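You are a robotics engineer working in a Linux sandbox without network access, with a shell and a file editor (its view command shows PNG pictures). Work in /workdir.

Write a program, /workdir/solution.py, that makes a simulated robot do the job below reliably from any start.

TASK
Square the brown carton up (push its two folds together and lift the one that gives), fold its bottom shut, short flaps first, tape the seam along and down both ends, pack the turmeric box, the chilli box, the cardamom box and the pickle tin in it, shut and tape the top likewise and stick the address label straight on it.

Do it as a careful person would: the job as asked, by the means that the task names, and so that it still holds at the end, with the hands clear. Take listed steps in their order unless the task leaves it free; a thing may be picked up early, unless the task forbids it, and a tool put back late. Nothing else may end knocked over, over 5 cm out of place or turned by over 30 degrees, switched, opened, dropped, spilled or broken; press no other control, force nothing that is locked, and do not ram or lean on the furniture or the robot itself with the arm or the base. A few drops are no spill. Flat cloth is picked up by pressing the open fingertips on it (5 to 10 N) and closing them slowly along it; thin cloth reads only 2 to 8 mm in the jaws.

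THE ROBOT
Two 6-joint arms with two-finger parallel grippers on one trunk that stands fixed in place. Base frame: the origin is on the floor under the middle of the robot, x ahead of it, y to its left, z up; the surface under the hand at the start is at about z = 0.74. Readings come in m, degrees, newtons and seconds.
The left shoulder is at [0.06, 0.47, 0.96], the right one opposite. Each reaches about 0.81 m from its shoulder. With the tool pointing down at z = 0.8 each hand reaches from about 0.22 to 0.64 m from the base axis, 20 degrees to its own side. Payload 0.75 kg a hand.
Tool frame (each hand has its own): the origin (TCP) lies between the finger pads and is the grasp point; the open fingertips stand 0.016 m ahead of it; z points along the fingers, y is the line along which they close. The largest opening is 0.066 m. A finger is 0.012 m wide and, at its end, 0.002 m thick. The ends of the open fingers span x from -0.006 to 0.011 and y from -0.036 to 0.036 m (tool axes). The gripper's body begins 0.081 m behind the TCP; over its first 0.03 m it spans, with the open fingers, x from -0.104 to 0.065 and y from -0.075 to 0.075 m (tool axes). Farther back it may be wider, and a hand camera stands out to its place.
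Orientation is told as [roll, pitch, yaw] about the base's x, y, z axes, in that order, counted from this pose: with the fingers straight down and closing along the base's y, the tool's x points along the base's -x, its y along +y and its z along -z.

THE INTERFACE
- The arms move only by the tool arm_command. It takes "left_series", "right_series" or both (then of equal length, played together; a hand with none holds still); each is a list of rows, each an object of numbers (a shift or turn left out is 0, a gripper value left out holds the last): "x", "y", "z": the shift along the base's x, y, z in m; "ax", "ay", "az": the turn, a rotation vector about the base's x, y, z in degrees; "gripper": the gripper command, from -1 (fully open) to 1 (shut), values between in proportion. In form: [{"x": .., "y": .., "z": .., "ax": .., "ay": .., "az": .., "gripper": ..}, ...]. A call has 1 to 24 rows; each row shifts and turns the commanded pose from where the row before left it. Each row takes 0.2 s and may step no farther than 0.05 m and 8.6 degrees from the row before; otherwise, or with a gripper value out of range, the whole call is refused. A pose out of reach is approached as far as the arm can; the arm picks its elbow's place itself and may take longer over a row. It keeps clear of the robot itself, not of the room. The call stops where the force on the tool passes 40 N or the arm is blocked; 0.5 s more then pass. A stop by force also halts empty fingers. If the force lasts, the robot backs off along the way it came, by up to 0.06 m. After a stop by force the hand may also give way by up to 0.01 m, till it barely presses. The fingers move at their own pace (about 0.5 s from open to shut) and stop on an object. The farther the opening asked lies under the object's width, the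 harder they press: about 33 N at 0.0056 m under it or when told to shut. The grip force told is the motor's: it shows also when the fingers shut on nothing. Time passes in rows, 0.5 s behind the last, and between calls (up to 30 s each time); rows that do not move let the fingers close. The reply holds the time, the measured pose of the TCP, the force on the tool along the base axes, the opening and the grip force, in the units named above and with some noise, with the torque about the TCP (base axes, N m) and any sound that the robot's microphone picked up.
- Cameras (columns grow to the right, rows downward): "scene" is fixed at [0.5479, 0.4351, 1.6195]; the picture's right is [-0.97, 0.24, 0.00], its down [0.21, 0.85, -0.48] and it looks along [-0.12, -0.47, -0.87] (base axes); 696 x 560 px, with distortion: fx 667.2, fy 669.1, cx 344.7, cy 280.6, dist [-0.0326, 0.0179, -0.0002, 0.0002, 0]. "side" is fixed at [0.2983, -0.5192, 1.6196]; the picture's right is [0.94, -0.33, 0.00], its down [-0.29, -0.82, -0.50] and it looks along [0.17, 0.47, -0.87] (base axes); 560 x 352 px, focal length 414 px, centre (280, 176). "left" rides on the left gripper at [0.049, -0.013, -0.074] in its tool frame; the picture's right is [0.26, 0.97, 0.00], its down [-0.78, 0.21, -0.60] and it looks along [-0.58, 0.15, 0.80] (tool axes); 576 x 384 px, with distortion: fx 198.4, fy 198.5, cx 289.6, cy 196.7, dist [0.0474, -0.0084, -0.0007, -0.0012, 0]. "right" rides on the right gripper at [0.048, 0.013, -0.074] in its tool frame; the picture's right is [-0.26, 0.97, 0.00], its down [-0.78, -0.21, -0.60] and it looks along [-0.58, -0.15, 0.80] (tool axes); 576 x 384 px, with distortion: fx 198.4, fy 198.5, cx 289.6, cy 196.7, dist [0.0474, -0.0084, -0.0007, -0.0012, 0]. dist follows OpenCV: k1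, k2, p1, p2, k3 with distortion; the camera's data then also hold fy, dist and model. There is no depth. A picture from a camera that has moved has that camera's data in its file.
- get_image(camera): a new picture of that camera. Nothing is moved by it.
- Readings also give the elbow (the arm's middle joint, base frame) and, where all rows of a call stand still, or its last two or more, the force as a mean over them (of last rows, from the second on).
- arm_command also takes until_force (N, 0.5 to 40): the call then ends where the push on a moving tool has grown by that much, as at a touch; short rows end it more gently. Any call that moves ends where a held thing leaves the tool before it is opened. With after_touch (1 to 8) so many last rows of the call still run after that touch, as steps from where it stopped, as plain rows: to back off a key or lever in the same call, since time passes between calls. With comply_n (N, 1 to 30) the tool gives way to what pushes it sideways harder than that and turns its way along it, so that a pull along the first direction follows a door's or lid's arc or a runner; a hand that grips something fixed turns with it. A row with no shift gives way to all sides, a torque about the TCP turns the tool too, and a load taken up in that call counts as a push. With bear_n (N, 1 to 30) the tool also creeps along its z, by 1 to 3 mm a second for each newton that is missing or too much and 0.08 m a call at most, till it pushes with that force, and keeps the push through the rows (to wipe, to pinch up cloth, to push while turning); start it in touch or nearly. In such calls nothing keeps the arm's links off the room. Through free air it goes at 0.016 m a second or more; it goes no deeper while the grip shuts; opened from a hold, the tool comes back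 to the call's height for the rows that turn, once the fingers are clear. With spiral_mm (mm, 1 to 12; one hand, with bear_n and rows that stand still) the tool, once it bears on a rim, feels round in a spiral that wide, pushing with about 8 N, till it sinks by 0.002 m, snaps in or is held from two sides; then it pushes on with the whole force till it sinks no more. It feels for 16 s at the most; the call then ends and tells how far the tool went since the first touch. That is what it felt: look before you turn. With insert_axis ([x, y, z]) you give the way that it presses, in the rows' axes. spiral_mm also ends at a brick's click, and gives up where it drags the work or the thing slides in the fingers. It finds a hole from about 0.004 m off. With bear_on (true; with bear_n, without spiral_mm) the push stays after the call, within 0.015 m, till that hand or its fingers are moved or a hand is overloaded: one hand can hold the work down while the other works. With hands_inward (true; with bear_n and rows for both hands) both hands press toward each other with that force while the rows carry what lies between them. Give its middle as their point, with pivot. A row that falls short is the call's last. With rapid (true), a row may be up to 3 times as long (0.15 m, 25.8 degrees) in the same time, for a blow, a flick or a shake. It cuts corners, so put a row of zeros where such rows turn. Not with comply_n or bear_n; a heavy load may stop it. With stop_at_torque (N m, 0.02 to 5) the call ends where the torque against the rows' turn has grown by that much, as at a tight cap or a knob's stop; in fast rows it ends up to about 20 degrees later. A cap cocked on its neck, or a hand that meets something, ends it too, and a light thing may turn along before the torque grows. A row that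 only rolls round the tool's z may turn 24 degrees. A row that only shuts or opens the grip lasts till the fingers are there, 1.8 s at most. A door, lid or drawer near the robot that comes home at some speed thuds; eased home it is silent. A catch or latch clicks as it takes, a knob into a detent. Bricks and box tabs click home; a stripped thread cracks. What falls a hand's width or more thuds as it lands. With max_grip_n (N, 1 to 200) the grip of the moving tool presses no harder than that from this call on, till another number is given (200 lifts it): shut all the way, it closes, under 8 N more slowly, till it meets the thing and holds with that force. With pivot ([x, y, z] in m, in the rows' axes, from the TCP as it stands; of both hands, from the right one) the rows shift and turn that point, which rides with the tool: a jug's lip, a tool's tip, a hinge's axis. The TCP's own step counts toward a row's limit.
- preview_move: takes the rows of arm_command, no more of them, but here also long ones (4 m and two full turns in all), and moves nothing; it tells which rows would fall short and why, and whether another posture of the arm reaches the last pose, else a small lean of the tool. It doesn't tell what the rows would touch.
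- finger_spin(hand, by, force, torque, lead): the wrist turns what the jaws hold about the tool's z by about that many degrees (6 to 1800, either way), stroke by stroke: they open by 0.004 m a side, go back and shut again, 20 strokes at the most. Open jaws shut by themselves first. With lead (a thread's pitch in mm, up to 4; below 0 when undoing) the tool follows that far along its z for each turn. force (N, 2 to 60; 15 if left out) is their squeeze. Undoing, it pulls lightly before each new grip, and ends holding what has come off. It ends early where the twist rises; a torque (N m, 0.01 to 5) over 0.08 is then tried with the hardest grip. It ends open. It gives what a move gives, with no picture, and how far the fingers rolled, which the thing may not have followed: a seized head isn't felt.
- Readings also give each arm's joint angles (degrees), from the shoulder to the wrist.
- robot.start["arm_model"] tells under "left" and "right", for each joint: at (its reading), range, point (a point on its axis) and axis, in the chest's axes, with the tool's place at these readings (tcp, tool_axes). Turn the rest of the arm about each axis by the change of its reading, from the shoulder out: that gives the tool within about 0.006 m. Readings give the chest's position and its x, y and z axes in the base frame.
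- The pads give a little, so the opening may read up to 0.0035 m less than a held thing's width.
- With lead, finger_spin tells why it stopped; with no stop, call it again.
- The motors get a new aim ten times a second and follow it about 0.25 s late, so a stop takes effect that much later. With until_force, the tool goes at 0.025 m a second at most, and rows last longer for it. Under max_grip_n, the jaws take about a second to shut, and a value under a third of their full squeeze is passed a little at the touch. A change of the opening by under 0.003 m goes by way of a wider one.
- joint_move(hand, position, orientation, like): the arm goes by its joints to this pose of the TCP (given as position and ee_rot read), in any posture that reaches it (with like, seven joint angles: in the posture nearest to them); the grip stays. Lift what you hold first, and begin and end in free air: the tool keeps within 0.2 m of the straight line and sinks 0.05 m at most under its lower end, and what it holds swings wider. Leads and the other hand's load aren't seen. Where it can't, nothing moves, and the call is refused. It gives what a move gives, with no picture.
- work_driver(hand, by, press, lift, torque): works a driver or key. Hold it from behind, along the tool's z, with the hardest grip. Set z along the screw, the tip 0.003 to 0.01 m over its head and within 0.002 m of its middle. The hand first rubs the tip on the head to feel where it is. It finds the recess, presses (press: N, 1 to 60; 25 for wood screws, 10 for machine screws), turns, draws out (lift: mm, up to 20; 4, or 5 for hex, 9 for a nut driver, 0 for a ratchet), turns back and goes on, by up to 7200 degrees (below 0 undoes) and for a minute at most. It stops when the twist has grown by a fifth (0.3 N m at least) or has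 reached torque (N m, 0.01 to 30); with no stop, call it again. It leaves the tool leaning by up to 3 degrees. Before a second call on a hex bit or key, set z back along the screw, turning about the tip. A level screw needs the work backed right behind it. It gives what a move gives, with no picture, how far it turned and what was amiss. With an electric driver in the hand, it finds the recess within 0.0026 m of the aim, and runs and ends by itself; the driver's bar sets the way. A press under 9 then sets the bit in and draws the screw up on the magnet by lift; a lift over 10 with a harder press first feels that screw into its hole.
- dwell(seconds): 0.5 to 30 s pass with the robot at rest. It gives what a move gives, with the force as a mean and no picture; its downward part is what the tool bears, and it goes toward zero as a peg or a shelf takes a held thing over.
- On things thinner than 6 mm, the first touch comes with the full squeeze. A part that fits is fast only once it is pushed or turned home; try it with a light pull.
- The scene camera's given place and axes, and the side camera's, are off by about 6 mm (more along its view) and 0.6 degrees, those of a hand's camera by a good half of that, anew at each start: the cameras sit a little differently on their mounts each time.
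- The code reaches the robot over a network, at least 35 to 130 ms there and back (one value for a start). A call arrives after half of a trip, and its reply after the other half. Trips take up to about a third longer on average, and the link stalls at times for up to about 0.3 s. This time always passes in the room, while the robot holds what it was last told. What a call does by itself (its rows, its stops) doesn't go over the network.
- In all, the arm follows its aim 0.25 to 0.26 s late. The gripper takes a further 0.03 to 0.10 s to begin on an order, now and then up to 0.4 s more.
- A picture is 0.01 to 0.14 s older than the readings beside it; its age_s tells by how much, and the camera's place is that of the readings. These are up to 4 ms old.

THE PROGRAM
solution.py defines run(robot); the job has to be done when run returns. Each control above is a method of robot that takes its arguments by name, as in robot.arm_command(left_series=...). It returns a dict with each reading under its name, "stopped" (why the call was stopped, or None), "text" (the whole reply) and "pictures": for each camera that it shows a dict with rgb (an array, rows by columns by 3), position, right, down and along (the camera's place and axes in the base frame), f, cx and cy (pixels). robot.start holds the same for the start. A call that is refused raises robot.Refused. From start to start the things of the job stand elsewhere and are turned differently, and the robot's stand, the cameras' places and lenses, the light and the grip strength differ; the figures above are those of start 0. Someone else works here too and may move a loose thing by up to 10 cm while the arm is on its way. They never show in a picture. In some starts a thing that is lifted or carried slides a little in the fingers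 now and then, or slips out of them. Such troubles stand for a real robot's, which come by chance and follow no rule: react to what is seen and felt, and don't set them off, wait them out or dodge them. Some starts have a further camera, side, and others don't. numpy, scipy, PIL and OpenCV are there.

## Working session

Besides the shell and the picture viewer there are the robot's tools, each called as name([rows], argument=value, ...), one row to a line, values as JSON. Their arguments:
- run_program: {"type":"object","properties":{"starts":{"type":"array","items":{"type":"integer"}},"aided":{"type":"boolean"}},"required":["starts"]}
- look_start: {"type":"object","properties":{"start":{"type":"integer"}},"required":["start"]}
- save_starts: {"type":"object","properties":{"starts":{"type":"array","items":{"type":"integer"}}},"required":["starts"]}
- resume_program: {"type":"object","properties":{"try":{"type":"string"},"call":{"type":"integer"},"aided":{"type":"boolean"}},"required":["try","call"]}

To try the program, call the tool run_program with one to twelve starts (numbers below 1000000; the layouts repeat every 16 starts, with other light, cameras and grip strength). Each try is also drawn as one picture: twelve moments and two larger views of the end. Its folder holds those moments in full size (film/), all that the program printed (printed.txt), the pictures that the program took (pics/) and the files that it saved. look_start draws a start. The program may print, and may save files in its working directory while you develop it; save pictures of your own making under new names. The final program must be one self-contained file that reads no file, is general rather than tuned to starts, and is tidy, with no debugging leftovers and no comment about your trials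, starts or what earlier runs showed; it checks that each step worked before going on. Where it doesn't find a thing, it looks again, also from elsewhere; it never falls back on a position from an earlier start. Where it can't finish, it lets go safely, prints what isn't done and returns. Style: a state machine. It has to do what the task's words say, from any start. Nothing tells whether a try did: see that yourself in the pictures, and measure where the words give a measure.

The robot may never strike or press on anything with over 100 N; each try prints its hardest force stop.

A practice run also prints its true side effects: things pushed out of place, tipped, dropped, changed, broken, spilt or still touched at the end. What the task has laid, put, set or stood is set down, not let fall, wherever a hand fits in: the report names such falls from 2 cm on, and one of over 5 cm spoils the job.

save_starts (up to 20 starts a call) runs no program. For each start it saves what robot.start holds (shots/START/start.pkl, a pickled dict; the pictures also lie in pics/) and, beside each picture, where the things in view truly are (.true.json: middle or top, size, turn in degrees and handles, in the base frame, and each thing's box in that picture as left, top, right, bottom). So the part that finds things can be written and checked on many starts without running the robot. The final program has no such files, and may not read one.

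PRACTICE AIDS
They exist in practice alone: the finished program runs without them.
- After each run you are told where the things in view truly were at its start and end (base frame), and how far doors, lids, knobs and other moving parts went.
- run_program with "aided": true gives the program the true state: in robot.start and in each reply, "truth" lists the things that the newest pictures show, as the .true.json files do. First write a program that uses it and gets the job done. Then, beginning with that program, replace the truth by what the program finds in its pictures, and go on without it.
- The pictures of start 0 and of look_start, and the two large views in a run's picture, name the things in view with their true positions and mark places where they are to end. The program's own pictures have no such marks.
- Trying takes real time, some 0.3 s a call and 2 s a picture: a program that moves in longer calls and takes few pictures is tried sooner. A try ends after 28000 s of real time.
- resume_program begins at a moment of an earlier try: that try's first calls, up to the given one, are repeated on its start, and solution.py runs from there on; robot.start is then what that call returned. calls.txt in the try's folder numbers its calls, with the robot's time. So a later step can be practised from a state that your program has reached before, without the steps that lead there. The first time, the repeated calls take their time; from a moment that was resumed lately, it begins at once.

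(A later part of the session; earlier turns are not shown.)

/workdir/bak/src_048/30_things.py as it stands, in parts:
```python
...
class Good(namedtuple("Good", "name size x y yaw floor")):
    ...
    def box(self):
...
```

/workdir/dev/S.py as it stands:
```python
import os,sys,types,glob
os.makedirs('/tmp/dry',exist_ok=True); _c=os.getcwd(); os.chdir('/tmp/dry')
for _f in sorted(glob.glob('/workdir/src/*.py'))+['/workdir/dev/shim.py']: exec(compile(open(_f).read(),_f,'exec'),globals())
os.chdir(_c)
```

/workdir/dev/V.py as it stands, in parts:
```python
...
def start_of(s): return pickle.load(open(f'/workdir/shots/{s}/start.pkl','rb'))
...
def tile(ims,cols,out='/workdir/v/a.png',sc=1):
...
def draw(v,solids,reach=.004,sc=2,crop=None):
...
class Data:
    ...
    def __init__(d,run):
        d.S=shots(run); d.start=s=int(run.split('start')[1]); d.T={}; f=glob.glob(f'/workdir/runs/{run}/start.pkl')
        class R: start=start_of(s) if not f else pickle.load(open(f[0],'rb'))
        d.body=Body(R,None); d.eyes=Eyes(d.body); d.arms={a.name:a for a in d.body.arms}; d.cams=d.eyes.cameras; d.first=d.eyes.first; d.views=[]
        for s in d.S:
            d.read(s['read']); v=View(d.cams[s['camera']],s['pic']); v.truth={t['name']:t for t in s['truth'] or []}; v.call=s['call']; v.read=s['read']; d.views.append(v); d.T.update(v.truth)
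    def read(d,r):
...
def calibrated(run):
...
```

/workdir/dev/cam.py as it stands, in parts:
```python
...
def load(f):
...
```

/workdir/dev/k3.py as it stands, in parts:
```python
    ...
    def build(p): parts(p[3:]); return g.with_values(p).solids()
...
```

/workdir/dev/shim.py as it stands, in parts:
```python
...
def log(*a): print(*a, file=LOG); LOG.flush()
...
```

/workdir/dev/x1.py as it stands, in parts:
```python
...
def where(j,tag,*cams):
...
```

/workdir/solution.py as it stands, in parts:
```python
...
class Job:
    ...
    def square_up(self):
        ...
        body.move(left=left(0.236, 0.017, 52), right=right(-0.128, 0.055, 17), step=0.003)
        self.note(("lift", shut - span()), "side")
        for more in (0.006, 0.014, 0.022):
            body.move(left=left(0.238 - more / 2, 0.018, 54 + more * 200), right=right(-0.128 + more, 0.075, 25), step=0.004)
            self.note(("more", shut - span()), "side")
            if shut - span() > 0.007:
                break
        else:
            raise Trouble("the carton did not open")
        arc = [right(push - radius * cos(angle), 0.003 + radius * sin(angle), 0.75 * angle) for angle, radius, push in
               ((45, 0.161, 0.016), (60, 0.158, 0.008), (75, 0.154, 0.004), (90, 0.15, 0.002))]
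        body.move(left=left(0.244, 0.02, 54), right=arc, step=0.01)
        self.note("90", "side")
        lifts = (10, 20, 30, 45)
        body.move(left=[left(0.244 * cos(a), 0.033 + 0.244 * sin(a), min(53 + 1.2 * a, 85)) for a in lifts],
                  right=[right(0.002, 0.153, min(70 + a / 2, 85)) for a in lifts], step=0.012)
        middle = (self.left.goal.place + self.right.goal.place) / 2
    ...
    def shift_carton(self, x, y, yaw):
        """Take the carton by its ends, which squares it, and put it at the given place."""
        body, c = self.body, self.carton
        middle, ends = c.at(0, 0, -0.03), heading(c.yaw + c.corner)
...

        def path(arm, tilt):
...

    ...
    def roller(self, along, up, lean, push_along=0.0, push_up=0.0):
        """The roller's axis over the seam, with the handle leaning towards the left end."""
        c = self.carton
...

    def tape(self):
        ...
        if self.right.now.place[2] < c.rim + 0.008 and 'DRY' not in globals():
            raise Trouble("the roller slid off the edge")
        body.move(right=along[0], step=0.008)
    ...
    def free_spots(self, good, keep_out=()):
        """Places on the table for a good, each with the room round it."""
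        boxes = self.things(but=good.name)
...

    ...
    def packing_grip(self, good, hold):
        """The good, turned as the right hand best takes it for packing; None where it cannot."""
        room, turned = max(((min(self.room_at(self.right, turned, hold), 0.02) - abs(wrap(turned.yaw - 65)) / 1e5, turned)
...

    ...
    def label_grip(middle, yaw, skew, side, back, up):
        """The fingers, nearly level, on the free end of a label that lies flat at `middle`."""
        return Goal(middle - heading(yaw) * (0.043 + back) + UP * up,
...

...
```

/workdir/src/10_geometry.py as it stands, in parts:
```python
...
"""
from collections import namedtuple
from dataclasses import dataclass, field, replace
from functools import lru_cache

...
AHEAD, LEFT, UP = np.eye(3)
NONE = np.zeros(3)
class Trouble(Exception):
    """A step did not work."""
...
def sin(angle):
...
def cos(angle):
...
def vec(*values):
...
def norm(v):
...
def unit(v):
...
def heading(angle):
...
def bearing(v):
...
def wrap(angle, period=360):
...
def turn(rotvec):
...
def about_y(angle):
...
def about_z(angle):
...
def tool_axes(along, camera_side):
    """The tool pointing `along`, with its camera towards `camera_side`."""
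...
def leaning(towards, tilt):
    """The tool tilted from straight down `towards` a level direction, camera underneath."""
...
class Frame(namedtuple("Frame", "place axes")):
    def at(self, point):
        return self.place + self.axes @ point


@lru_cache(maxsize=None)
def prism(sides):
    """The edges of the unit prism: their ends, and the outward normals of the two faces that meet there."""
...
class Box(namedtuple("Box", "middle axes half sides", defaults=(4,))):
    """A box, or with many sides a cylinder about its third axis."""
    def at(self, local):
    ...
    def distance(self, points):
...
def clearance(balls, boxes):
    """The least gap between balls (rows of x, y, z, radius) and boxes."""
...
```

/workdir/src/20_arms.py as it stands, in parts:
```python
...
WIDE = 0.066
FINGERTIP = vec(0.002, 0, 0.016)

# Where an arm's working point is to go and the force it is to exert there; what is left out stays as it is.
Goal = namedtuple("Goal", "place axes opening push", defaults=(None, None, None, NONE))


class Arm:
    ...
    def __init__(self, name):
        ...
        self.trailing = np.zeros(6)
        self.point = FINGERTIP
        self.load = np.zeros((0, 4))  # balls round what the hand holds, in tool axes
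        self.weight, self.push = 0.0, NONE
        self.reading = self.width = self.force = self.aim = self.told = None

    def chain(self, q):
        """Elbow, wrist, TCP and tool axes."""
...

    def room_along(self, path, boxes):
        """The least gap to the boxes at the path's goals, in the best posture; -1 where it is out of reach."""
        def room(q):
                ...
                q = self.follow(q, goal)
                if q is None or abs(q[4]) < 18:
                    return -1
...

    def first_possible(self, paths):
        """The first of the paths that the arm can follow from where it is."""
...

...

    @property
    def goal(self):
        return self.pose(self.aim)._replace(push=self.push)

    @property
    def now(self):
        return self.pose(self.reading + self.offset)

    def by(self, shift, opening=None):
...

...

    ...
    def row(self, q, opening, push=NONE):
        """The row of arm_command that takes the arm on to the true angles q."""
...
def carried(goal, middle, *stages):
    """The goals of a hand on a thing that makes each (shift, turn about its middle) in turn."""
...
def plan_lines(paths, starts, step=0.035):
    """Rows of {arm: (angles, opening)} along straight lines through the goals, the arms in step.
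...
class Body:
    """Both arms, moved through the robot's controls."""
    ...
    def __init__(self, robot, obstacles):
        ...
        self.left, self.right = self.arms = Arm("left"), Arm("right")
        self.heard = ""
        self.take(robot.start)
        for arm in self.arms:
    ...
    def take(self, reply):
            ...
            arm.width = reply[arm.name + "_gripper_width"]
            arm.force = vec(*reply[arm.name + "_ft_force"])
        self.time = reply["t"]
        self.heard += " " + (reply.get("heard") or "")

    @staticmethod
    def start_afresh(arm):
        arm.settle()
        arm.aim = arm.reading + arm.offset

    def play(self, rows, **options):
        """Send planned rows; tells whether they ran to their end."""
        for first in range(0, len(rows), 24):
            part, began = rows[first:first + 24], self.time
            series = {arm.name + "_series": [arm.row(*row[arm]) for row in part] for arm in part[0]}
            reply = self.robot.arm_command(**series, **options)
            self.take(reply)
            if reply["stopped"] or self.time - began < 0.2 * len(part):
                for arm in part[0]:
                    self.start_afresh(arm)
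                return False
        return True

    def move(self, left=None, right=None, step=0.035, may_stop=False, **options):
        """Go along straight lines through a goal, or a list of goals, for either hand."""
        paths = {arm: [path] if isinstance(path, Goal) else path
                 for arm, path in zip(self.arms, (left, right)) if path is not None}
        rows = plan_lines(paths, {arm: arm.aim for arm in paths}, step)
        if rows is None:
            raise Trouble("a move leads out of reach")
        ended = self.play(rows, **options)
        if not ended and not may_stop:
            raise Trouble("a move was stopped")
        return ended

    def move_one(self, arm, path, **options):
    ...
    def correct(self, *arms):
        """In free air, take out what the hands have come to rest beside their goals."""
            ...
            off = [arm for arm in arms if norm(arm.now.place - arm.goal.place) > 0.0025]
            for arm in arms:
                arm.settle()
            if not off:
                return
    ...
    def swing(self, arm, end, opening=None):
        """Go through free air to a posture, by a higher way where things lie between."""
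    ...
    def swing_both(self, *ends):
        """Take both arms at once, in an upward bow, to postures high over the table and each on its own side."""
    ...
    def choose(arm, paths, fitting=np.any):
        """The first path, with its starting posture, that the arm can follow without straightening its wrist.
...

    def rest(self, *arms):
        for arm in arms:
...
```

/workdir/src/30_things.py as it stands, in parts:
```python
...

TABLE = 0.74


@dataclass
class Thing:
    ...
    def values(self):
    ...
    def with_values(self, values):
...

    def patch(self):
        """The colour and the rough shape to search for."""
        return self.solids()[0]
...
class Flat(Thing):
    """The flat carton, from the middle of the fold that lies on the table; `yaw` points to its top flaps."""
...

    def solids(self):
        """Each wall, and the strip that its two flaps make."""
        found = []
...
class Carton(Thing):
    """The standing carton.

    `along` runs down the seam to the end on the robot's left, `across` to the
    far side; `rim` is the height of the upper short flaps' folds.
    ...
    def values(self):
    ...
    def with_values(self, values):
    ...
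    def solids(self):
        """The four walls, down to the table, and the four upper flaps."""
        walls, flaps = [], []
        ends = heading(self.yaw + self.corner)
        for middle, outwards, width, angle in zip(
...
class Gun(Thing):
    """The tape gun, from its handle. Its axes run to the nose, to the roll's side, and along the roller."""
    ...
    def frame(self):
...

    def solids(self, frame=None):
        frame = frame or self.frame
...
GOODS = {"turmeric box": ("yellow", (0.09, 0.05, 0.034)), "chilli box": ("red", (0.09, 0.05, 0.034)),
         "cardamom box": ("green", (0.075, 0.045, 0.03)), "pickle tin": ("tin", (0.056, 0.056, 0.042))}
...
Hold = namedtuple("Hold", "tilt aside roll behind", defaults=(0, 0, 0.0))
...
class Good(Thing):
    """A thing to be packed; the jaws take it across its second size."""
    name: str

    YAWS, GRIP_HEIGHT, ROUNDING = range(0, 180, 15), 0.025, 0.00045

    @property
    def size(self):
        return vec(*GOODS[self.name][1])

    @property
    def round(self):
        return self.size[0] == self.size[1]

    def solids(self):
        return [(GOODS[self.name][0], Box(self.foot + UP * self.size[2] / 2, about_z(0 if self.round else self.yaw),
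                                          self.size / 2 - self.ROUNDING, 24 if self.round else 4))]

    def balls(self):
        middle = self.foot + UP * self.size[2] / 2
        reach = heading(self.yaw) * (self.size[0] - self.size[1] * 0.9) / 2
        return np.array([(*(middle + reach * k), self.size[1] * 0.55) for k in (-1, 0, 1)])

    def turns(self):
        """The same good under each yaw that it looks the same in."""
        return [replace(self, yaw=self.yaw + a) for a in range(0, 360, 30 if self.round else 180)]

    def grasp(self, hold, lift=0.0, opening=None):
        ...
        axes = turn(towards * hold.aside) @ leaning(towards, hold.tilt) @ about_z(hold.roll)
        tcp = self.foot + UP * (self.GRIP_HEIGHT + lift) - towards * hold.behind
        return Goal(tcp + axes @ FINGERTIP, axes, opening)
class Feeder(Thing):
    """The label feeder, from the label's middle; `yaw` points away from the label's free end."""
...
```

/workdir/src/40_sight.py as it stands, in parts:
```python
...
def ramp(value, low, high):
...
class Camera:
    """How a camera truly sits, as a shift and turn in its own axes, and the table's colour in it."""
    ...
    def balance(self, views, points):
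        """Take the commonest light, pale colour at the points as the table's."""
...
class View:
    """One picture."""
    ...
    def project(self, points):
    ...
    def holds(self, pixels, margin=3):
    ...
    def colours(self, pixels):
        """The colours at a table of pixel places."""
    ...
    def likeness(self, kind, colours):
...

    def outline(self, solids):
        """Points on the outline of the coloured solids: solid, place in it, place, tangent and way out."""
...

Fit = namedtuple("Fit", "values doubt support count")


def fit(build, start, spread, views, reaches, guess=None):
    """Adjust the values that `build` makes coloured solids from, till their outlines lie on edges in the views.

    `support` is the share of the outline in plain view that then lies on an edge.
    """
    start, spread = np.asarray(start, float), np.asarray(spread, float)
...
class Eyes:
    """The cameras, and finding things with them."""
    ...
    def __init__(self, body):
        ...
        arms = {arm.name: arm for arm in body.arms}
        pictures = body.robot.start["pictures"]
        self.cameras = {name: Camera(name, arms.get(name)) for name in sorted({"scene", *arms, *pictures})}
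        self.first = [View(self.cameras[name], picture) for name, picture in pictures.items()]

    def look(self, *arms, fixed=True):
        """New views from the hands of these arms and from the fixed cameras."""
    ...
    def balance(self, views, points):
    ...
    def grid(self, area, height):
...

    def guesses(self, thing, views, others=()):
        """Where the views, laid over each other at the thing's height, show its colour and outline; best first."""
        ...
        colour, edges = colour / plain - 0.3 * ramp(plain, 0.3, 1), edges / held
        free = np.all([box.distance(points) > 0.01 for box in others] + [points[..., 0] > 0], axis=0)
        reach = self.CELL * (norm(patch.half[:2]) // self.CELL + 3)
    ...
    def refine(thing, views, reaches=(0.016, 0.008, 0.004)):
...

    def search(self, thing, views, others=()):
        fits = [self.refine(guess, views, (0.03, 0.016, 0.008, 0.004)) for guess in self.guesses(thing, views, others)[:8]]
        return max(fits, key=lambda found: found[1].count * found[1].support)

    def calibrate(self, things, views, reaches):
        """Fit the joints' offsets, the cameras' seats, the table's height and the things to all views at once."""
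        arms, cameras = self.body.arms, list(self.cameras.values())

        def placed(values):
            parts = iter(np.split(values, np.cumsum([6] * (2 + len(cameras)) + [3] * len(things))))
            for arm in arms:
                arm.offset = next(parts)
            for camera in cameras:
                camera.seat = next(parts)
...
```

View /workdir/v/a.png

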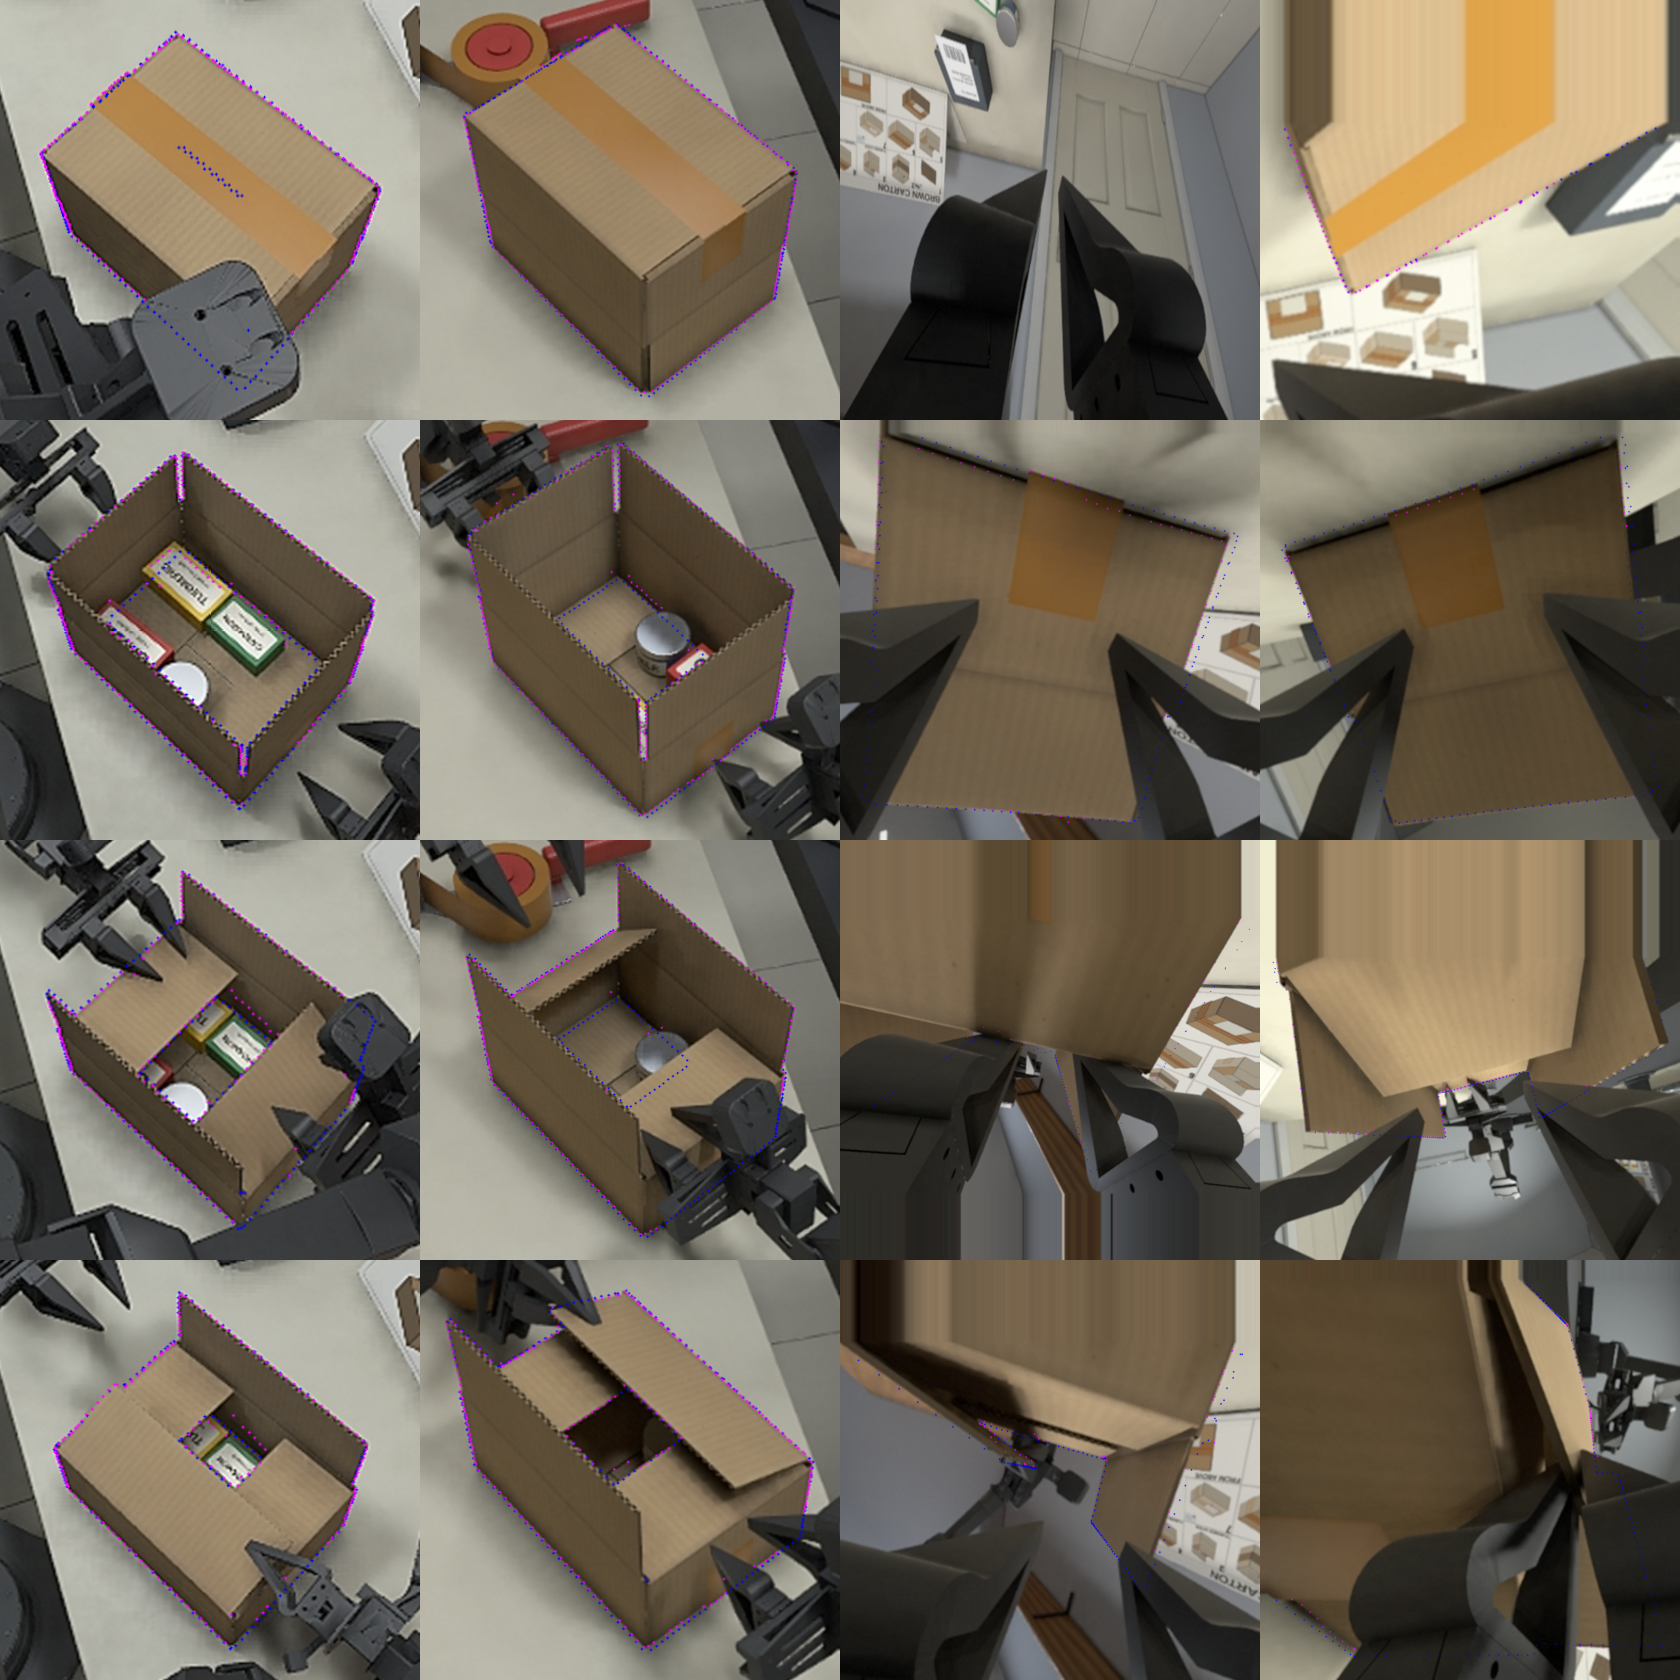

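```bash
cd /workdir && python3 - <<'E'
p='src/30_things.py'; s=open(p).read()
s=s.replace('''        """The four walls, down to the table, and the four upper flaps."""
        walls, flaps = [], []
''','''        """The floor, the four walls, down to the table, and the four upper flaps."""
        walls, flaps = [Box(self.foot + UP * self.BOARD, about_z(self.yaw), vec(0.085, 0.118, self.BOARD / 2))], []
''')
s=s.replace('''    def solids(self, frame=None):''','''    @classmethod
    def in_jaws(cls, values):
        """Its frame in tool axes, where it has slid and turned by these values since it was gripped."""
        axes = turn(values[3:]) @ np.diag([1.0, -1, -1])
        return Frame(values[:3] - axes @ cls.GRIP, axes)

    def solids(self, frame=None):''')
open(p,'w').write(s)
p='src/10_geometry.py'; s=open(p).read()
s=s.replace('''        return self.place + self.axes @ point
''','''        return self.place + self.axes @ point

    def carrying(self, other):
        return Frame(self.at(other.place), self.axes @ other.axes)
''')
open(p,'w').write(s)
E
cat > dev/k6.py <<'E'
exec(open('/workdir/dev/V.py').read())
ims=[]
for run,sl in (('047_start0',slice(0,4)),('048_start0',slice(88,92))):
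    d=calibrated(run); V=d.views[sl]; hand=Frame(*V[-1].hand); G=Gun(0,0,0,0)
    for sub in ('right','left right','side scene left right'):
        W=[v for v in V if v.camera.name in sub]; build=lambda p:G.solids(hand.carrying(G.in_jaws(p)))
        f=fit(build,np.zeros(6),(.004,.001,.004,1,6,1),W,(.02,.01,.005,.003)); print(run[:3],'%-22s'%sub,(f.values*[1e3,1e3,1e3,1,1,1]).round(1),G.in_jaws(f.values).at(G.ROLLER)*1e3,'%.2f %d'%(f.support,f.count),f.doubt[4])
    ims+=[draw(v,build(f.values),crop=420) for v in V]
tile(ims,4)
E
python3 dev/k6.py; grep roller runs/04[38]*/log.txt
```

```text
047 right                  [ 5.1  0.7 -2.6 -0.2  0.4 -0.2] [192.6725  32.4217 -10.9115] 0.61 67 1.1884149364682228
047 left right             [ 4.6  0.9 -3.2 -0.3  0.3 -0.3] [192.1895  32.3872 -11.2596] 0.47 104 0.5875509379075432
047 side scene left right  [ 4.5  0.7 -3.4 -0.4  0.1 -0.4] [192.2098  31.932  -10.8209] 0.54 187 0.4039256806674698
048 right                  [11.2  0.2 -1.1 -0.2 -3.1  0.3] [198.6759  33.7365   1.9652] 0.53 52 1.1765406592092555
048 left right             [11.6  0.4 -1.7 -0.3 -2.8 -0. ] [199.2422  32.8177   0.4489] 0.41 65 0.5666005221406031
048 side scene left right  [11.5  0.2 -1.8 -0.2 -3.6 -0.1] [199.1249  32.4982   2.7062] 0.49 145 0.45172338777152754
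(840, 1680, 3)
runs/043_start0/log.txt:  roller [ 0.188   0.0325 -0.007 ] [ 0.1915  0.0339 -0.0061]
runs/048_start0/log.txt:  roller [ 0.188   0.0325 -0.007 ] [0.1969 0.0331 0.0042]
```

View /workdir/v/a.png

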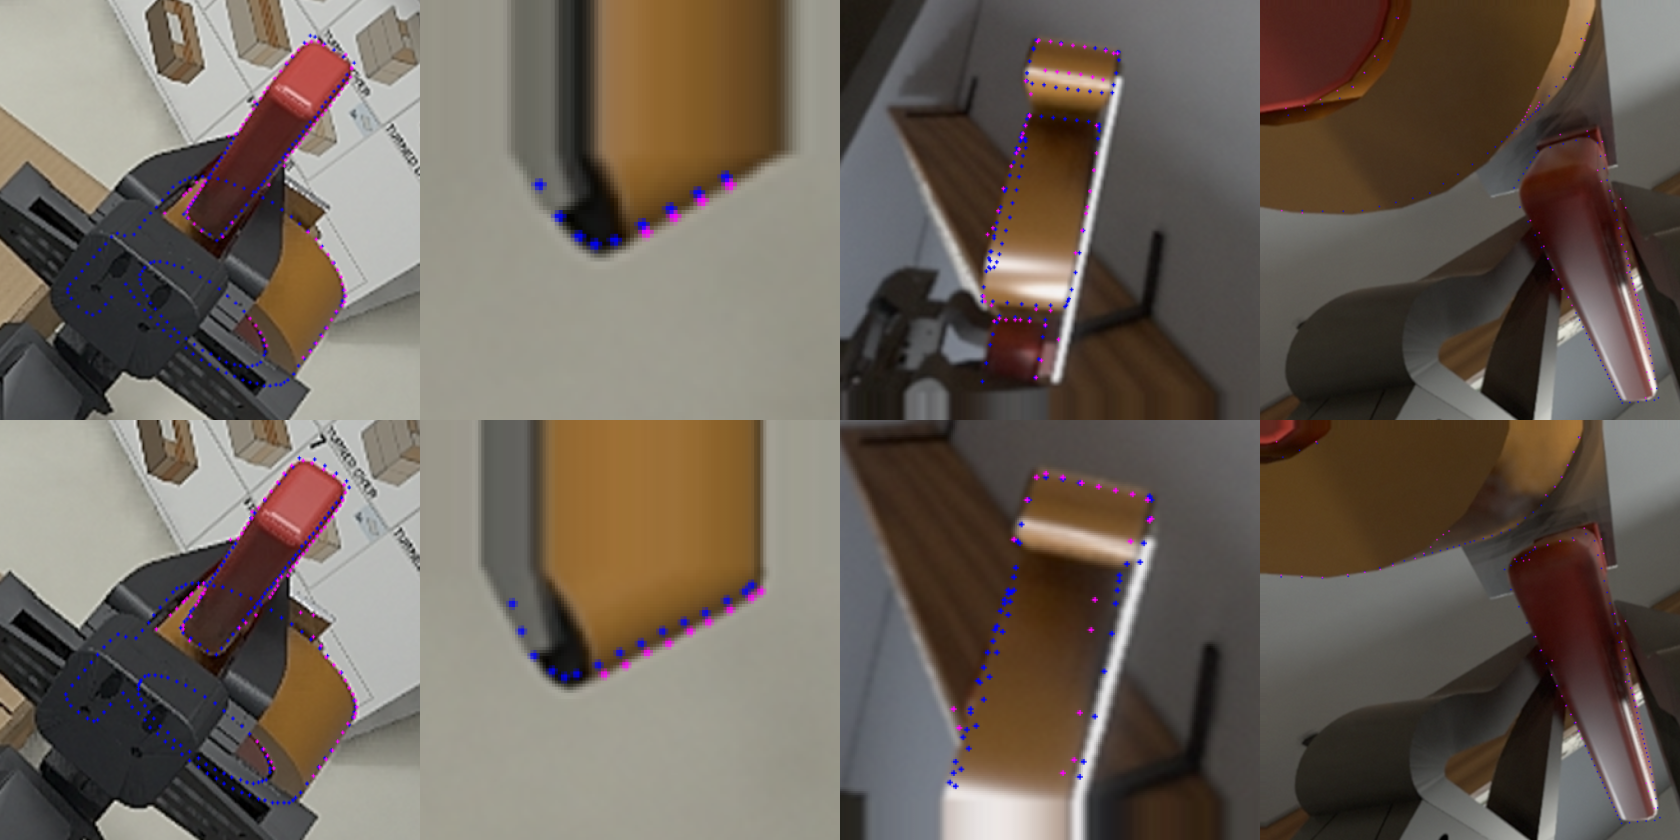

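```bash
cd /workdir; grep -hE "^\* (edge|on|down)|sound" runs/047*/log.txt runs/048*/log.txt | cut -c1-200; grep -h "carton \[" runs/043*/log.txt runs/047*/log.txt | head -12; head -32 runs/043*/log.txt | cut -c1-150
cat > dev/k7.py <<'E'
exec(open('/workdir/dev/V.py').read())
for s in range(12):
    d=calibrated('050_start%d'%s); e=d.eyes; P=e.grid(((.16,.6),(-.7,.75)),.74); E=0;H=.5
    for v in d.views:
        px=v.project(P); c,i=v.colours(px),v.holds(px); dn,ac=np.gradient(np.log(c+20),axis=(0,1)); g=np.sum((ac+1j*dn)**2,axis=2); E=E+i*g/(np.abs(g)+.01); H=H+i
    E=(E/H).real; a=cv2.blur(E[P[:,0,1]<.3].mean(0)[None],(3,1))[0]; k=a.argmax(); b=cv2.blur(-E[:,k+3:k+53].mean(1)[None],(3,1))[0]*(P[:,0,1]>.2); m=b.argmax()
    print(s,P[0,k,0].round(3),a[k].round(2),np.delete(a,range(max(k-5,0),k+6)).max().round(2),'|',P[m,0,1].round(3),b[m].round(2),np.delete(b,range(m-5,m+6)).max().round(2))
E
python3 dev/k7.py
```

```text
  sound heard 112 rip, rip
* edge 112 cmd [-0.125  0.     0.03 ] kin [-0.115  0.003  0.034]  w 0.0217 F [-1  0 -8] q [  4 -12 129 -45 -37  48]
  sound heard 113 rip
* on 113 cmd [-0.1    0.     0.018] kin [-0.106  0.002  0.019]  w 0.0217 F [-1  4  6] q [  8 -12 132 -37 -36  38]
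  sound heard 114 rip, rip, rip
  sound heard 118 rip, rip
  sound heard 119 rip
  sound heard 120 rip
* down 120 cmd [ 0.136  0.    -0.056] kin [ 0.112  0.005 -0.051]  w 0.0237 F [6 0 0] q [ 82  24 108  55 -60 -91]
  sound heard 121 snap
  sound heard 446 rip, snap, rip, snap, rip, rip
* edge 446 cmd [-0.125  0.     0.03 ] kin [-0.114  0.002  0.033]  w 0.0216 F [ -1   0 -11] q [  8  -4 134 -35 -40  36]
  sound heard 447 rip
* on 447 cmd [-0.1    0.     0.018] kin [-0.105  0.003  0.021]  w 0.0216 F [-2  2  9] q [ 12  -4 136 -26 -41  26]
  sound heard 448 rip, rip, rip
  sound heard 452 rip, rip
  sound heard 453 rip
  sound heard 454 rip, snap, rip
* down 454 cmd [ 0.136  0.    -0.056] kin [ 0.109  0.004 -0.05 ]  w 0.0241 F [ 4 -1  0] q [ 82  40  96  62 -63 -92]
  sound heard 455 snap
* short call 47 t 90.1  lbf=76 lw=88 rbf=80 | carton [0.344, -0.245, 0.876] y-62.0 t90
* see call 50 t 97.2  lbf=94 lw=88 rbf=51 | carton [0.342, -0.241, 0.876] y-61.0 t90
  carton [ 0.4195 -0.201   0.876 ] 29.0 88.29957221133282
* see call 58 t 110.0  lbf=94 lw=89 rbf=92 | carton [0.341, -0.242, 0.876] y-62.0 t90
  carton [ 0.418 -0.202  0.876] 28.0 89.45099777093222
* fold right call 65 t 123.9  fbf=70 lbf=94 lw=90 rbf=92 | carton [0.339, -0.243, 0.876] y-63.0 t90
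* see call 67 t 125.9  fbf=70 lbf=88 lw=90 rbf=92 | carton [0.339, -0.243, 0.876] y-63.0 t90
  carton [ 0.416 -0.203  0.876] 27.0 90.45099777093222
* fold left call 76 t 136.6  bbf=70 fbf=71 lbf=88 lw=90 rbf=92 | carton [0.338, -0.243, 0.876] y-63.0 t90
* creased call 80 t 140.7  bbf=34 fbf=71 lbf=88 lw=89 rbf=92 | carton [0.336, -0.243, 0.876] y-62.0 t90
* straddle call 87 t 154.7  bbf=57 fbf=71 lbf=88 lw=89 rbf=92 | carton [0.337, -0.243, 0.876] y-62.0 t90
* held call 91 t 158.7  bbf=84 fbf=86 lbf=89 lw=89 rbf=92 | carton [0.335, -0.243, 0.876] y-62.0 t90
* short call 47 t 90.1  lbf=76 lw=88 rbf=80 | carton [0.344, -0.245, 0.876] y-62.0 t90
   l [ 0.384 -0.141  0.944] e [-3 -3  7] [-1  0  0] F [-5  6  6] q [ 60  38  84   1 -16   2] w 0.0599
   r [ 0.451 -0.262  0.938] e [  5 -12   1] [-1  0 -2] F [ 3 -4  6] q [   8   28   84   42   91 -115] w 0.0601
* see call 50 t 97.2  lbf=94 lw=88 rbf=51 | carton [0.342, -0.241, 0.876] y-61.0 t90
   l [ 0.41  -0.097  0.93 ] e [-1  3 -3] [0 0 0] F [ 2  0 11] q [ 55  36  91  -9 -20  11] w 0.0348
   r [ 0.467 -0.293  1.01 ] e [-1 -2 -3] [0 1 0] F [-12  -1  -1] q [   5   27   70   41  105 -109] w 0.0601
  carton [ 0.4195 -0.201   0.876 ] 29.0 88.29957221133282
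* pinch call 54 t 106.2 
   l [ 0.411 -0.098  0.931] e [-1  2 -2] [0 0 0] F [ 0 -2 11] q [ 55  36  91  -9 -20  11] w 0.0348
   r [ 0.49  -0.301  0.891] e [-1 -2 -2] [ 0  0 -1] F [3 0 6] q [21 16 99  0 51 -5] w 0.0067
== checkpoint short call 57 t 110.0
* see call 58 t 110.0  lbf=94 lw=89 rbf=92 | carton [0.341, -0.242, 0.876] y-62.0 t90
   l [ 0.411 -0.098  0.931] e [-1  2 -2] [0 0 0] F [ 0  0 12] q [ 55  36  91  -9 -20  11] w 0.0348
   r [ 0.49  -0.331  1.011] e [-2  2 -2] [0 0 0] F [-1  0 -5] q [17  8 86  0 72 -9] w 0.0654
  carton [ 0.418 -0.202  0.876] 28.0 89.45099777093222
* fold right call 65 t 123.9  fbf=70 lbf=94 lw=90 rbf=92 | carton [0.339, -0.243, 0.876] y-63.0 t90
   l [ 0.409 -0.098  0.93 ] e [-2  2 -3] [0 0 0] F [ 0  0 11] q [ 55  36  91  -9 -20  11] w 0.0348
   r [ 0.435 -0.295  0.946] e [ 2 -2  0] [ 1  0 -1] F [-8 -1  6] q [  0  43  86  66 115 -59] w 0.0024
* see call 67 t 125.9  fbf=70 lbf=88 lw=90 rbf=92 | carton [0.339, -0.243, 0.876] y-63.0 t90
   l [ 0.377 -0.043  0.984] e [-1 -1  1] [0 0 0] F [ 4 -7 -2] q [ 54  20 106 -10 -20  12] w 0.0348
   r [ 0.435 -0.295  0.946] e [ 2 -2  0] [ 1  0 -1] F [-8  0  6] q [  0  43  86  66 115 -59] w 0.0024
  carton [ 0.416 -0.203  0.876] 27.0 90.45099777093222
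  jm [ 54  14   0 102 -20 -11  22] [ 54  16   0 103 -20 -11  22] 0.9
* fold left call 76 t 136.6  bbf=70 fbf=71 lbf=88 lw=90 rbf=92 | carton [0.338, -0.243, 0.876] y-63.0 t90
   l [ 0.407 -0.104  0.947] e [4 6 1] [ 1  1 -1] F [ 2 -1  4] q [ 55  40  92  -9 -38 -60] w 0.0024
   r [ 0.435 -0.295  0.945] e [ 2 -2  0] [1 0 0] F [-1  0  6] q [  0  43  86  66 115 -59] w 0.0024
* creased call 80 t 140.7  bbf=34 fbf=71 lbf=88 lw=89 rbf=92 | carton [0.336, -0.243, 0.876] y-62.0 t90
   l [ 0.392 -0.045  0.979] e [-3  2  3] [ 0  0 -1] F [ 4 -6 -4] q [ 52  28 107 -12 -43 -24] w 0.0256
   r [ 0.433 -0.294  0.945] e [ 1 -1 -1] [1 0 0] F [-1 -2  6] q [  0  43  86  66 115 -59] w 0.0021
  jm [ 34   0   0 104  -6   9 -13] [ 34   2   0 104  -6  10 -14] 1.3
* straddle call 87 t 154.7  bbf=57 fbf=71 lbf=88 lw=89 rbf=92 | carton [0.337, -0.243, 0.876] y-62.0 t90
   l [ 0.392 -0.124  0.958] e [11  7 11] [-1 -1  1] F [ 3 -2  8] q [59 40 57  3 42  0] w 0.0662
0 0.256 0.56 0.29 | 0.432 0.31 0.12
1 0.3 0.52 0.21 | 0.332 0.32 0.01
2 0.3 0.54 0.23 | 0.328 0.37 0.12
3 0.248 0.47 0.27 | 0.48 0.26 0.17
4 0.344 0.6 0.22 | 0.38 0.24 0.12
5 0.3 0.52 0.23 | 0.328 0.46 0.16
6 0.296 0.55 0.18 | 0.488 0.14 0.02
7 0.3 0.56 0.24 | 0.332 0.25 0.0
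8 0.244 0.58 0.24 | 0.328 0.25 0.1
9 0.252 0.52 0.21 | 0.284 0.22 0.12
10 0.248 0.52 0.18 | 0.38 0.2 0.0
11 0.24 0.57 0.27 | 0.436 0.21 0.06
```

```bash
cd /workdir && python3 - <<'E'
p='src/20_arms.py'; s=open(p).read()
a=s.index('    @staticmethod\n    def choose'); b=s.index('    def rest(self')
s=s[:a]+'''    def choose(self, arm, paths, touching, fitting=np.any):
        """The first path, with its starting posture, that keeps the wrist bent and meets nothing but `touching`.

        Failing that, the one that comes nearest to it; None if none can be followed.
        """
        best, boxes = None, self.obstacles(touching, "table")
        for path in paths:
            for q in sorted(filter(fitting, arm.postures(path[0])), key=lambda p: np.abs(p - arm.aim).sum()):
                postures = [row[arm][0] for row in plan_lines({arm: path}, {arm: q}) or ()]
                room = min((clearance(arm.balls(p, path[0].opening or arm.width), boxes) for p in postures), default=-1)
                if room > -0.016:
                    lack = max(18 - min(abs(p[4]) for p in postures), 0) + max(0.004 - room, 0) * 3000
                    if not lack:
                        return path, q
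                    if best is None or lack < best[0] - 1:
                        best = lack, path, q
        return best and best[1:]

    def approach(self, arm, paths, touching="carton", fitting=np.any):
        """Go through free air to the start of the best of these paths, and give that path."""
        chosen = self.choose(arm, paths, touching, fitting)
        if not chosen:
            raise Trouble("the %s arm has no way to the %s" % (arm.name, touching))
        path, q = chosen
        self.swing(arm, q, path[0].opening)
        self.correct(arm)
        return path

'''+s[b:]
s=s.replace('''    @property
    def now(self):''','''    @property
    def hand(self):
        return Frame(*self.chain(self.reading + self.offset)[2:])

    @property
    def now(self):''')
s=s.replace('''        self.point = FINGERTIP
        self.load = np.zeros((0, 4))  # balls round what the hand holds, in tool axes
        self.weight, self.push = 0.0, NONE
        self.reading = self.width = self.force = self.aim = self.told = None
''','''        self.point, self.push = FINGERTIP, NONE
        self.reading = self.width = self.aim = self.told = None
        self.hold(None)

    def hold(self, thing, weight=0.0, balls=()):
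        """Note what the hand holds, with balls round it in tool axes."""
        self.held, self.weight, self.load = thing, weight, np.reshape(balls, (-1, 4))
''').replace('''            arm.force = vec(*reply[arm.name + "_ft_force"])
''','').replace('''        self.heard = ""
''','').replace('''        self.heard += " " + (reply.get("heard") or "")
''','')
s=s.replace('''# Where an arm's working point is to go and the force it is to exert there; what is left out stays as it is.
Goal = namedtuple("Goal", "place axes opening push", defaults=(None, None, None, NONE))
''','''
class Goal(namedtuple("Goal", "place axes opening push", defaults=(None, None, None, NONE))):
    """Where an arm's working point is to go and the force it is to exert there; what is left out stays as it is."""

    def shifted(self, shift):
        return self._replace(place=self.place + shift)

    def pushing(self, force):
        return self._replace(push=force)
''')
open(p,'w').write(s.rstrip()+'\n\n\n')

p='src/30_things.py'; s=open(p).read()
s=s.replace('''TABLE = 0.74

''','''TABLE = 0.74
Table = namedtuple("Table", "height near left")  # with the x of its near edge and the y of its left one

''')
s=s.replace('''    def patch(self):
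        """The colour and''','''    def become(self, other):
        """Take on what was seen; gives how far that moves it."""
        moved = norm(other.foot - self.foot) + abs(np.radians(other.yaw - self.yaw)) * self.patch()[1].half.max()
        vars(self).update(vars(other))
        return moved

    def patch(self):
        """The colour and''')
a=s.index('    name: str\n'); b=s.index('    def balls(self):\n        middle')
s=s[:a]+'''    name: str
    lie: tuple = (0, 1, 2)  # which of its sizes run along it, across it and up

    YAWS, ROUNDING = range(0, 180, 15), 0.00045
    LIES = (0, 1, 2), (0, 2, 1), (1, 2, 0)

    @property
    def size(self):
        return np.take(GOODS[self.name][1], self.lie)

    @property
    def round(self):
        return self.size[0] == self.size[1]

    @property
    def grip_height(self):
        return max(0.025, self.size[2] - 0.025)

    def solids(self):
        kind, size = GOODS[self.name]
        axes = about_z(0 if self.round else self.yaw) @ np.eye(3)[list(self.lie)]
        return [(kind, Box(self.foot + UP * self.size[2] / 2, axes, vec(*size) / 2 - self.ROUNDING,
                           24 if kind == "tin" else 4))]

'''+s[b:]
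s=s.replace("(self.GRIP_HEIGHT + lift)","(self.grip_height + lift)")
open(p,'w').write(s)

p='src/40_sight.py'; s=open(p).read()
s=s.replace('''Fit = namedtuple("Fit", "values doubt support count")
''','''class Fit(namedtuple("Fit", "values doubt support count")):
    """Values with their standard errors; the share of the outline in plain view, and the points, that lie on edges."""

    @property
    def merit(self):
        return self.count * self.support

    @property
    def sure(self):
        return self.support > 0.5 and self.count >= 20 and self.doubt[:2].max() < 0.003
''').replace('''till their outlines lie on edges in the views.

    `support` is the share of the outline in plain view that then lies on an edge.
    """''','''till their outlines lie on edges in the views."""''')
a=s.index('    def guesses'); b=s.index("        free = np.all([box.distance")
s=s[:a]+'''    @staticmethod
    def overlay(views, points, kind):
        """What the views agree on at a grid of points: a colour, and edges as numbers of twice their slope's angle."""
        colour, edges, plain, held = 0, 0, 0.3, 0.5
        for view in views:
            pixels = view.project(points)
            colours, inside = view.colours(pixels), view.holds(pixels)
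            weight = inside * (1 if kind in ("tin", "paper") else 1 - view.likeness("dark", colours))
            down, across = np.gradient(np.log(colours + 20), axis=(0, 1))
            edge = np.sum((across + 1j * down) ** 2, axis=2)
            colour, plain = colour + weight * view.likeness(kind, colours), plain + weight
            edges, held = edges + inside * edge / (np.abs(edge) + 0.01), held + inside
        return colour / plain - 0.3 * ramp(plain, 0.3, 1), edges / held

    def find_table(self, things, views):
        """The table's near and left edge: the plainest straight lines beyond the things on it."""
        height, near, left = things[0].table, min(thing.x for thing in things), max(thing.y for thing in things)
        points = self.grid(((0.16, near - 0.01), (-0.7, left)), height)
        lines = self.overlay(views, points, "card")[1].real.mean(axis=0)
        near = points[0, lines.argmax(), 0] if lines.max() > 0.2 else near - 0.03
        points = self.grid(((near, near + 0.2), (left + 0.02, left + 0.3)), height)
        lines = -self.overlay(views, points, "card")[1].real.mean(axis=1)
        return Table(height, near, points[lines.argmax(), 0, 1] if lines.max() > 0.12 else left + 0.03)

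    def guesses(self, thing, views, others=()):
        """Where the views, laid over each other at the thing's height, show its colour and outline; best first."""
        kind, patch = thing.patch()
        points = self.grid(thing.AREA, patch.middle[2] + (0 if kind == "card" else patch.half[2]))
        colour, edges = self.overlay(views, points, kind)
'''+s[b:]
a=s.index('    def search(self'); b=s.index("    def calibrate(")
s=s[:a]+'''    def search(self, thing, views, others=()):
        """The thing where it fits the views best, and that fit."""
        near, found = self.refine(thing, views)
        if found.sure and found.support > 0.75:
            return near, found
        fits = [self.refine(guess, views, (0.03, 0.016, 0.008, 0.004))
                for guess in [thing] + self.guesses(thing, views, others)[:7]]
        far, best = max(fits, key=lambda pair: pair[1].merit)
        if best.merit < 1.1 * found.merit:
            return near, found
        return replace(far, yaw=thing.yaw + wrap(far.yaw - thing.yaw, 180)), best

'''+s[b:]
open(p,'w').write(s)
E
cat > src/50_bench.py <<'E'
# ---------------------------------------------------------------- the bench

class Bench:
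    """The robot, what it knows of the things before it, and how it keeps that up to date."""
    # Pairs of postures, left and right, that look at the table with the joints turned far apart.
    TOUR = np.array([((70, -13, 142, -86, 29, -69), (34, -1, 122, 37, 33, 46)),
                     ((75, 13, 116, -65, 50, -76), (-41, -31, 162, 71, 49, 138)),
                     ((76, 22, 102, -65, 45, -83), (-64, 10, 143, 57, 89, 89)),
                     ((7, 19, 106, 63, 62, -137), (-49, 17, 126, 60, 91, 84)),
                     ((39, 47, 46, 2, 91, -32), (66, -1, 126, -51, 56, -7)),
                     ((61, 11, 99, -2, 32, 13), (65, -4, 123, -48, 44, -105)),
                     ((-4, 21, 115, 77, 71, 100), (30, 31, 65, -8, 91, -79)),
                     ((-6, 22, 96, 66, 86, 80), (-20, 24, 93, 45, 92, -85))], float)

    def __init__(self, robot):
        self.body = Body(robot, self.obstacles)
        self.left, self.right = self.arms = self.body.arms
        self.eyes = Eyes(self.body)
        self.table = Table(TABLE, 0.2, 0.6)
        self.things = {}

    @property
    def carton(self):
        return self.things["carton"]

    @property
    def goods(self):
        """Those that lie on the table."""
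        return [thing for name, thing in self.things.items() if name in GOODS]

    def obstacles(self, *but):
        """Boxes round the robot's platform, the table and the things on it."""
        boxes = [Box(vec(0, 0, 0.6), np.eye(3), vec(0.17, 0.7, 0.23))]
        if "table" not in but:
            boxes.append(Box(vec(0.8, 0, self.table.height - 0.1), np.eye(3), vec(0.6, 1.2, 0.1)))
        return boxes + [box for name, thing in self.things.items() if name not in but for box in thing.boxes()]

    def tour(self):
        """Views from all round; the hands have to be empty and high."""
        rest = Body.REST, Body.REST
        self.body.swing_both(*rest)
        views = self.eyes.look(*self.arms)
        for postures in self.TOUR:
            self.body.swing_both(*postures)
            views += self.eyes.look(*self.arms, fixed=False)
        self.body.swing_both(*rest)
        return views + self.eyes.look()

    def survey(self):
        """Find all things and, by the flat carton and them, the true places of the hands and cameras."""
        eyes, views = self.eyes, self.tour()
        eyes.balance(views, eyes.grid(((0.34, 0.6), (-0.7, 0.35)), TABLE))
        things, _ = eyes.calibrate(eyes.guesses(Flat(0, 0, 0, TABLE), views)[:1], views, (0.06, 0.04, 0.02, 0.01, 0.005))
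        nowhere = 0, 0, 0, things[0].table
        wanted = {"feeder": Feeder(*nowhere), "gun": Gun(*nowhere), **{name: Good(*nowhere, name) for name in GOODS}}
        missing = []
        for name, thing in wanted.items():
            thing, found = eyes.search(thing, views, [box for other in things for box in other.boxes()])
            things.append(thing)
            missing += [] if found.sure else [name]
        things, _ = eyes.calibrate(things, views, (0.006, 0.004, 0.003))
        for arm in self.arms:
            self.body.start_afresh(arm)
        missing += [] if eyes.refine(things[0], views, (0.003,))[1].support > 0.8 else ["carton"]
        if missing:
            raise Trouble("the %s was not found" % missing[-1])
        self.things = dict(zip(["carton", *wanted], things))
        self.table = eyes.find_table(things, views)

    def update(self, name, views):
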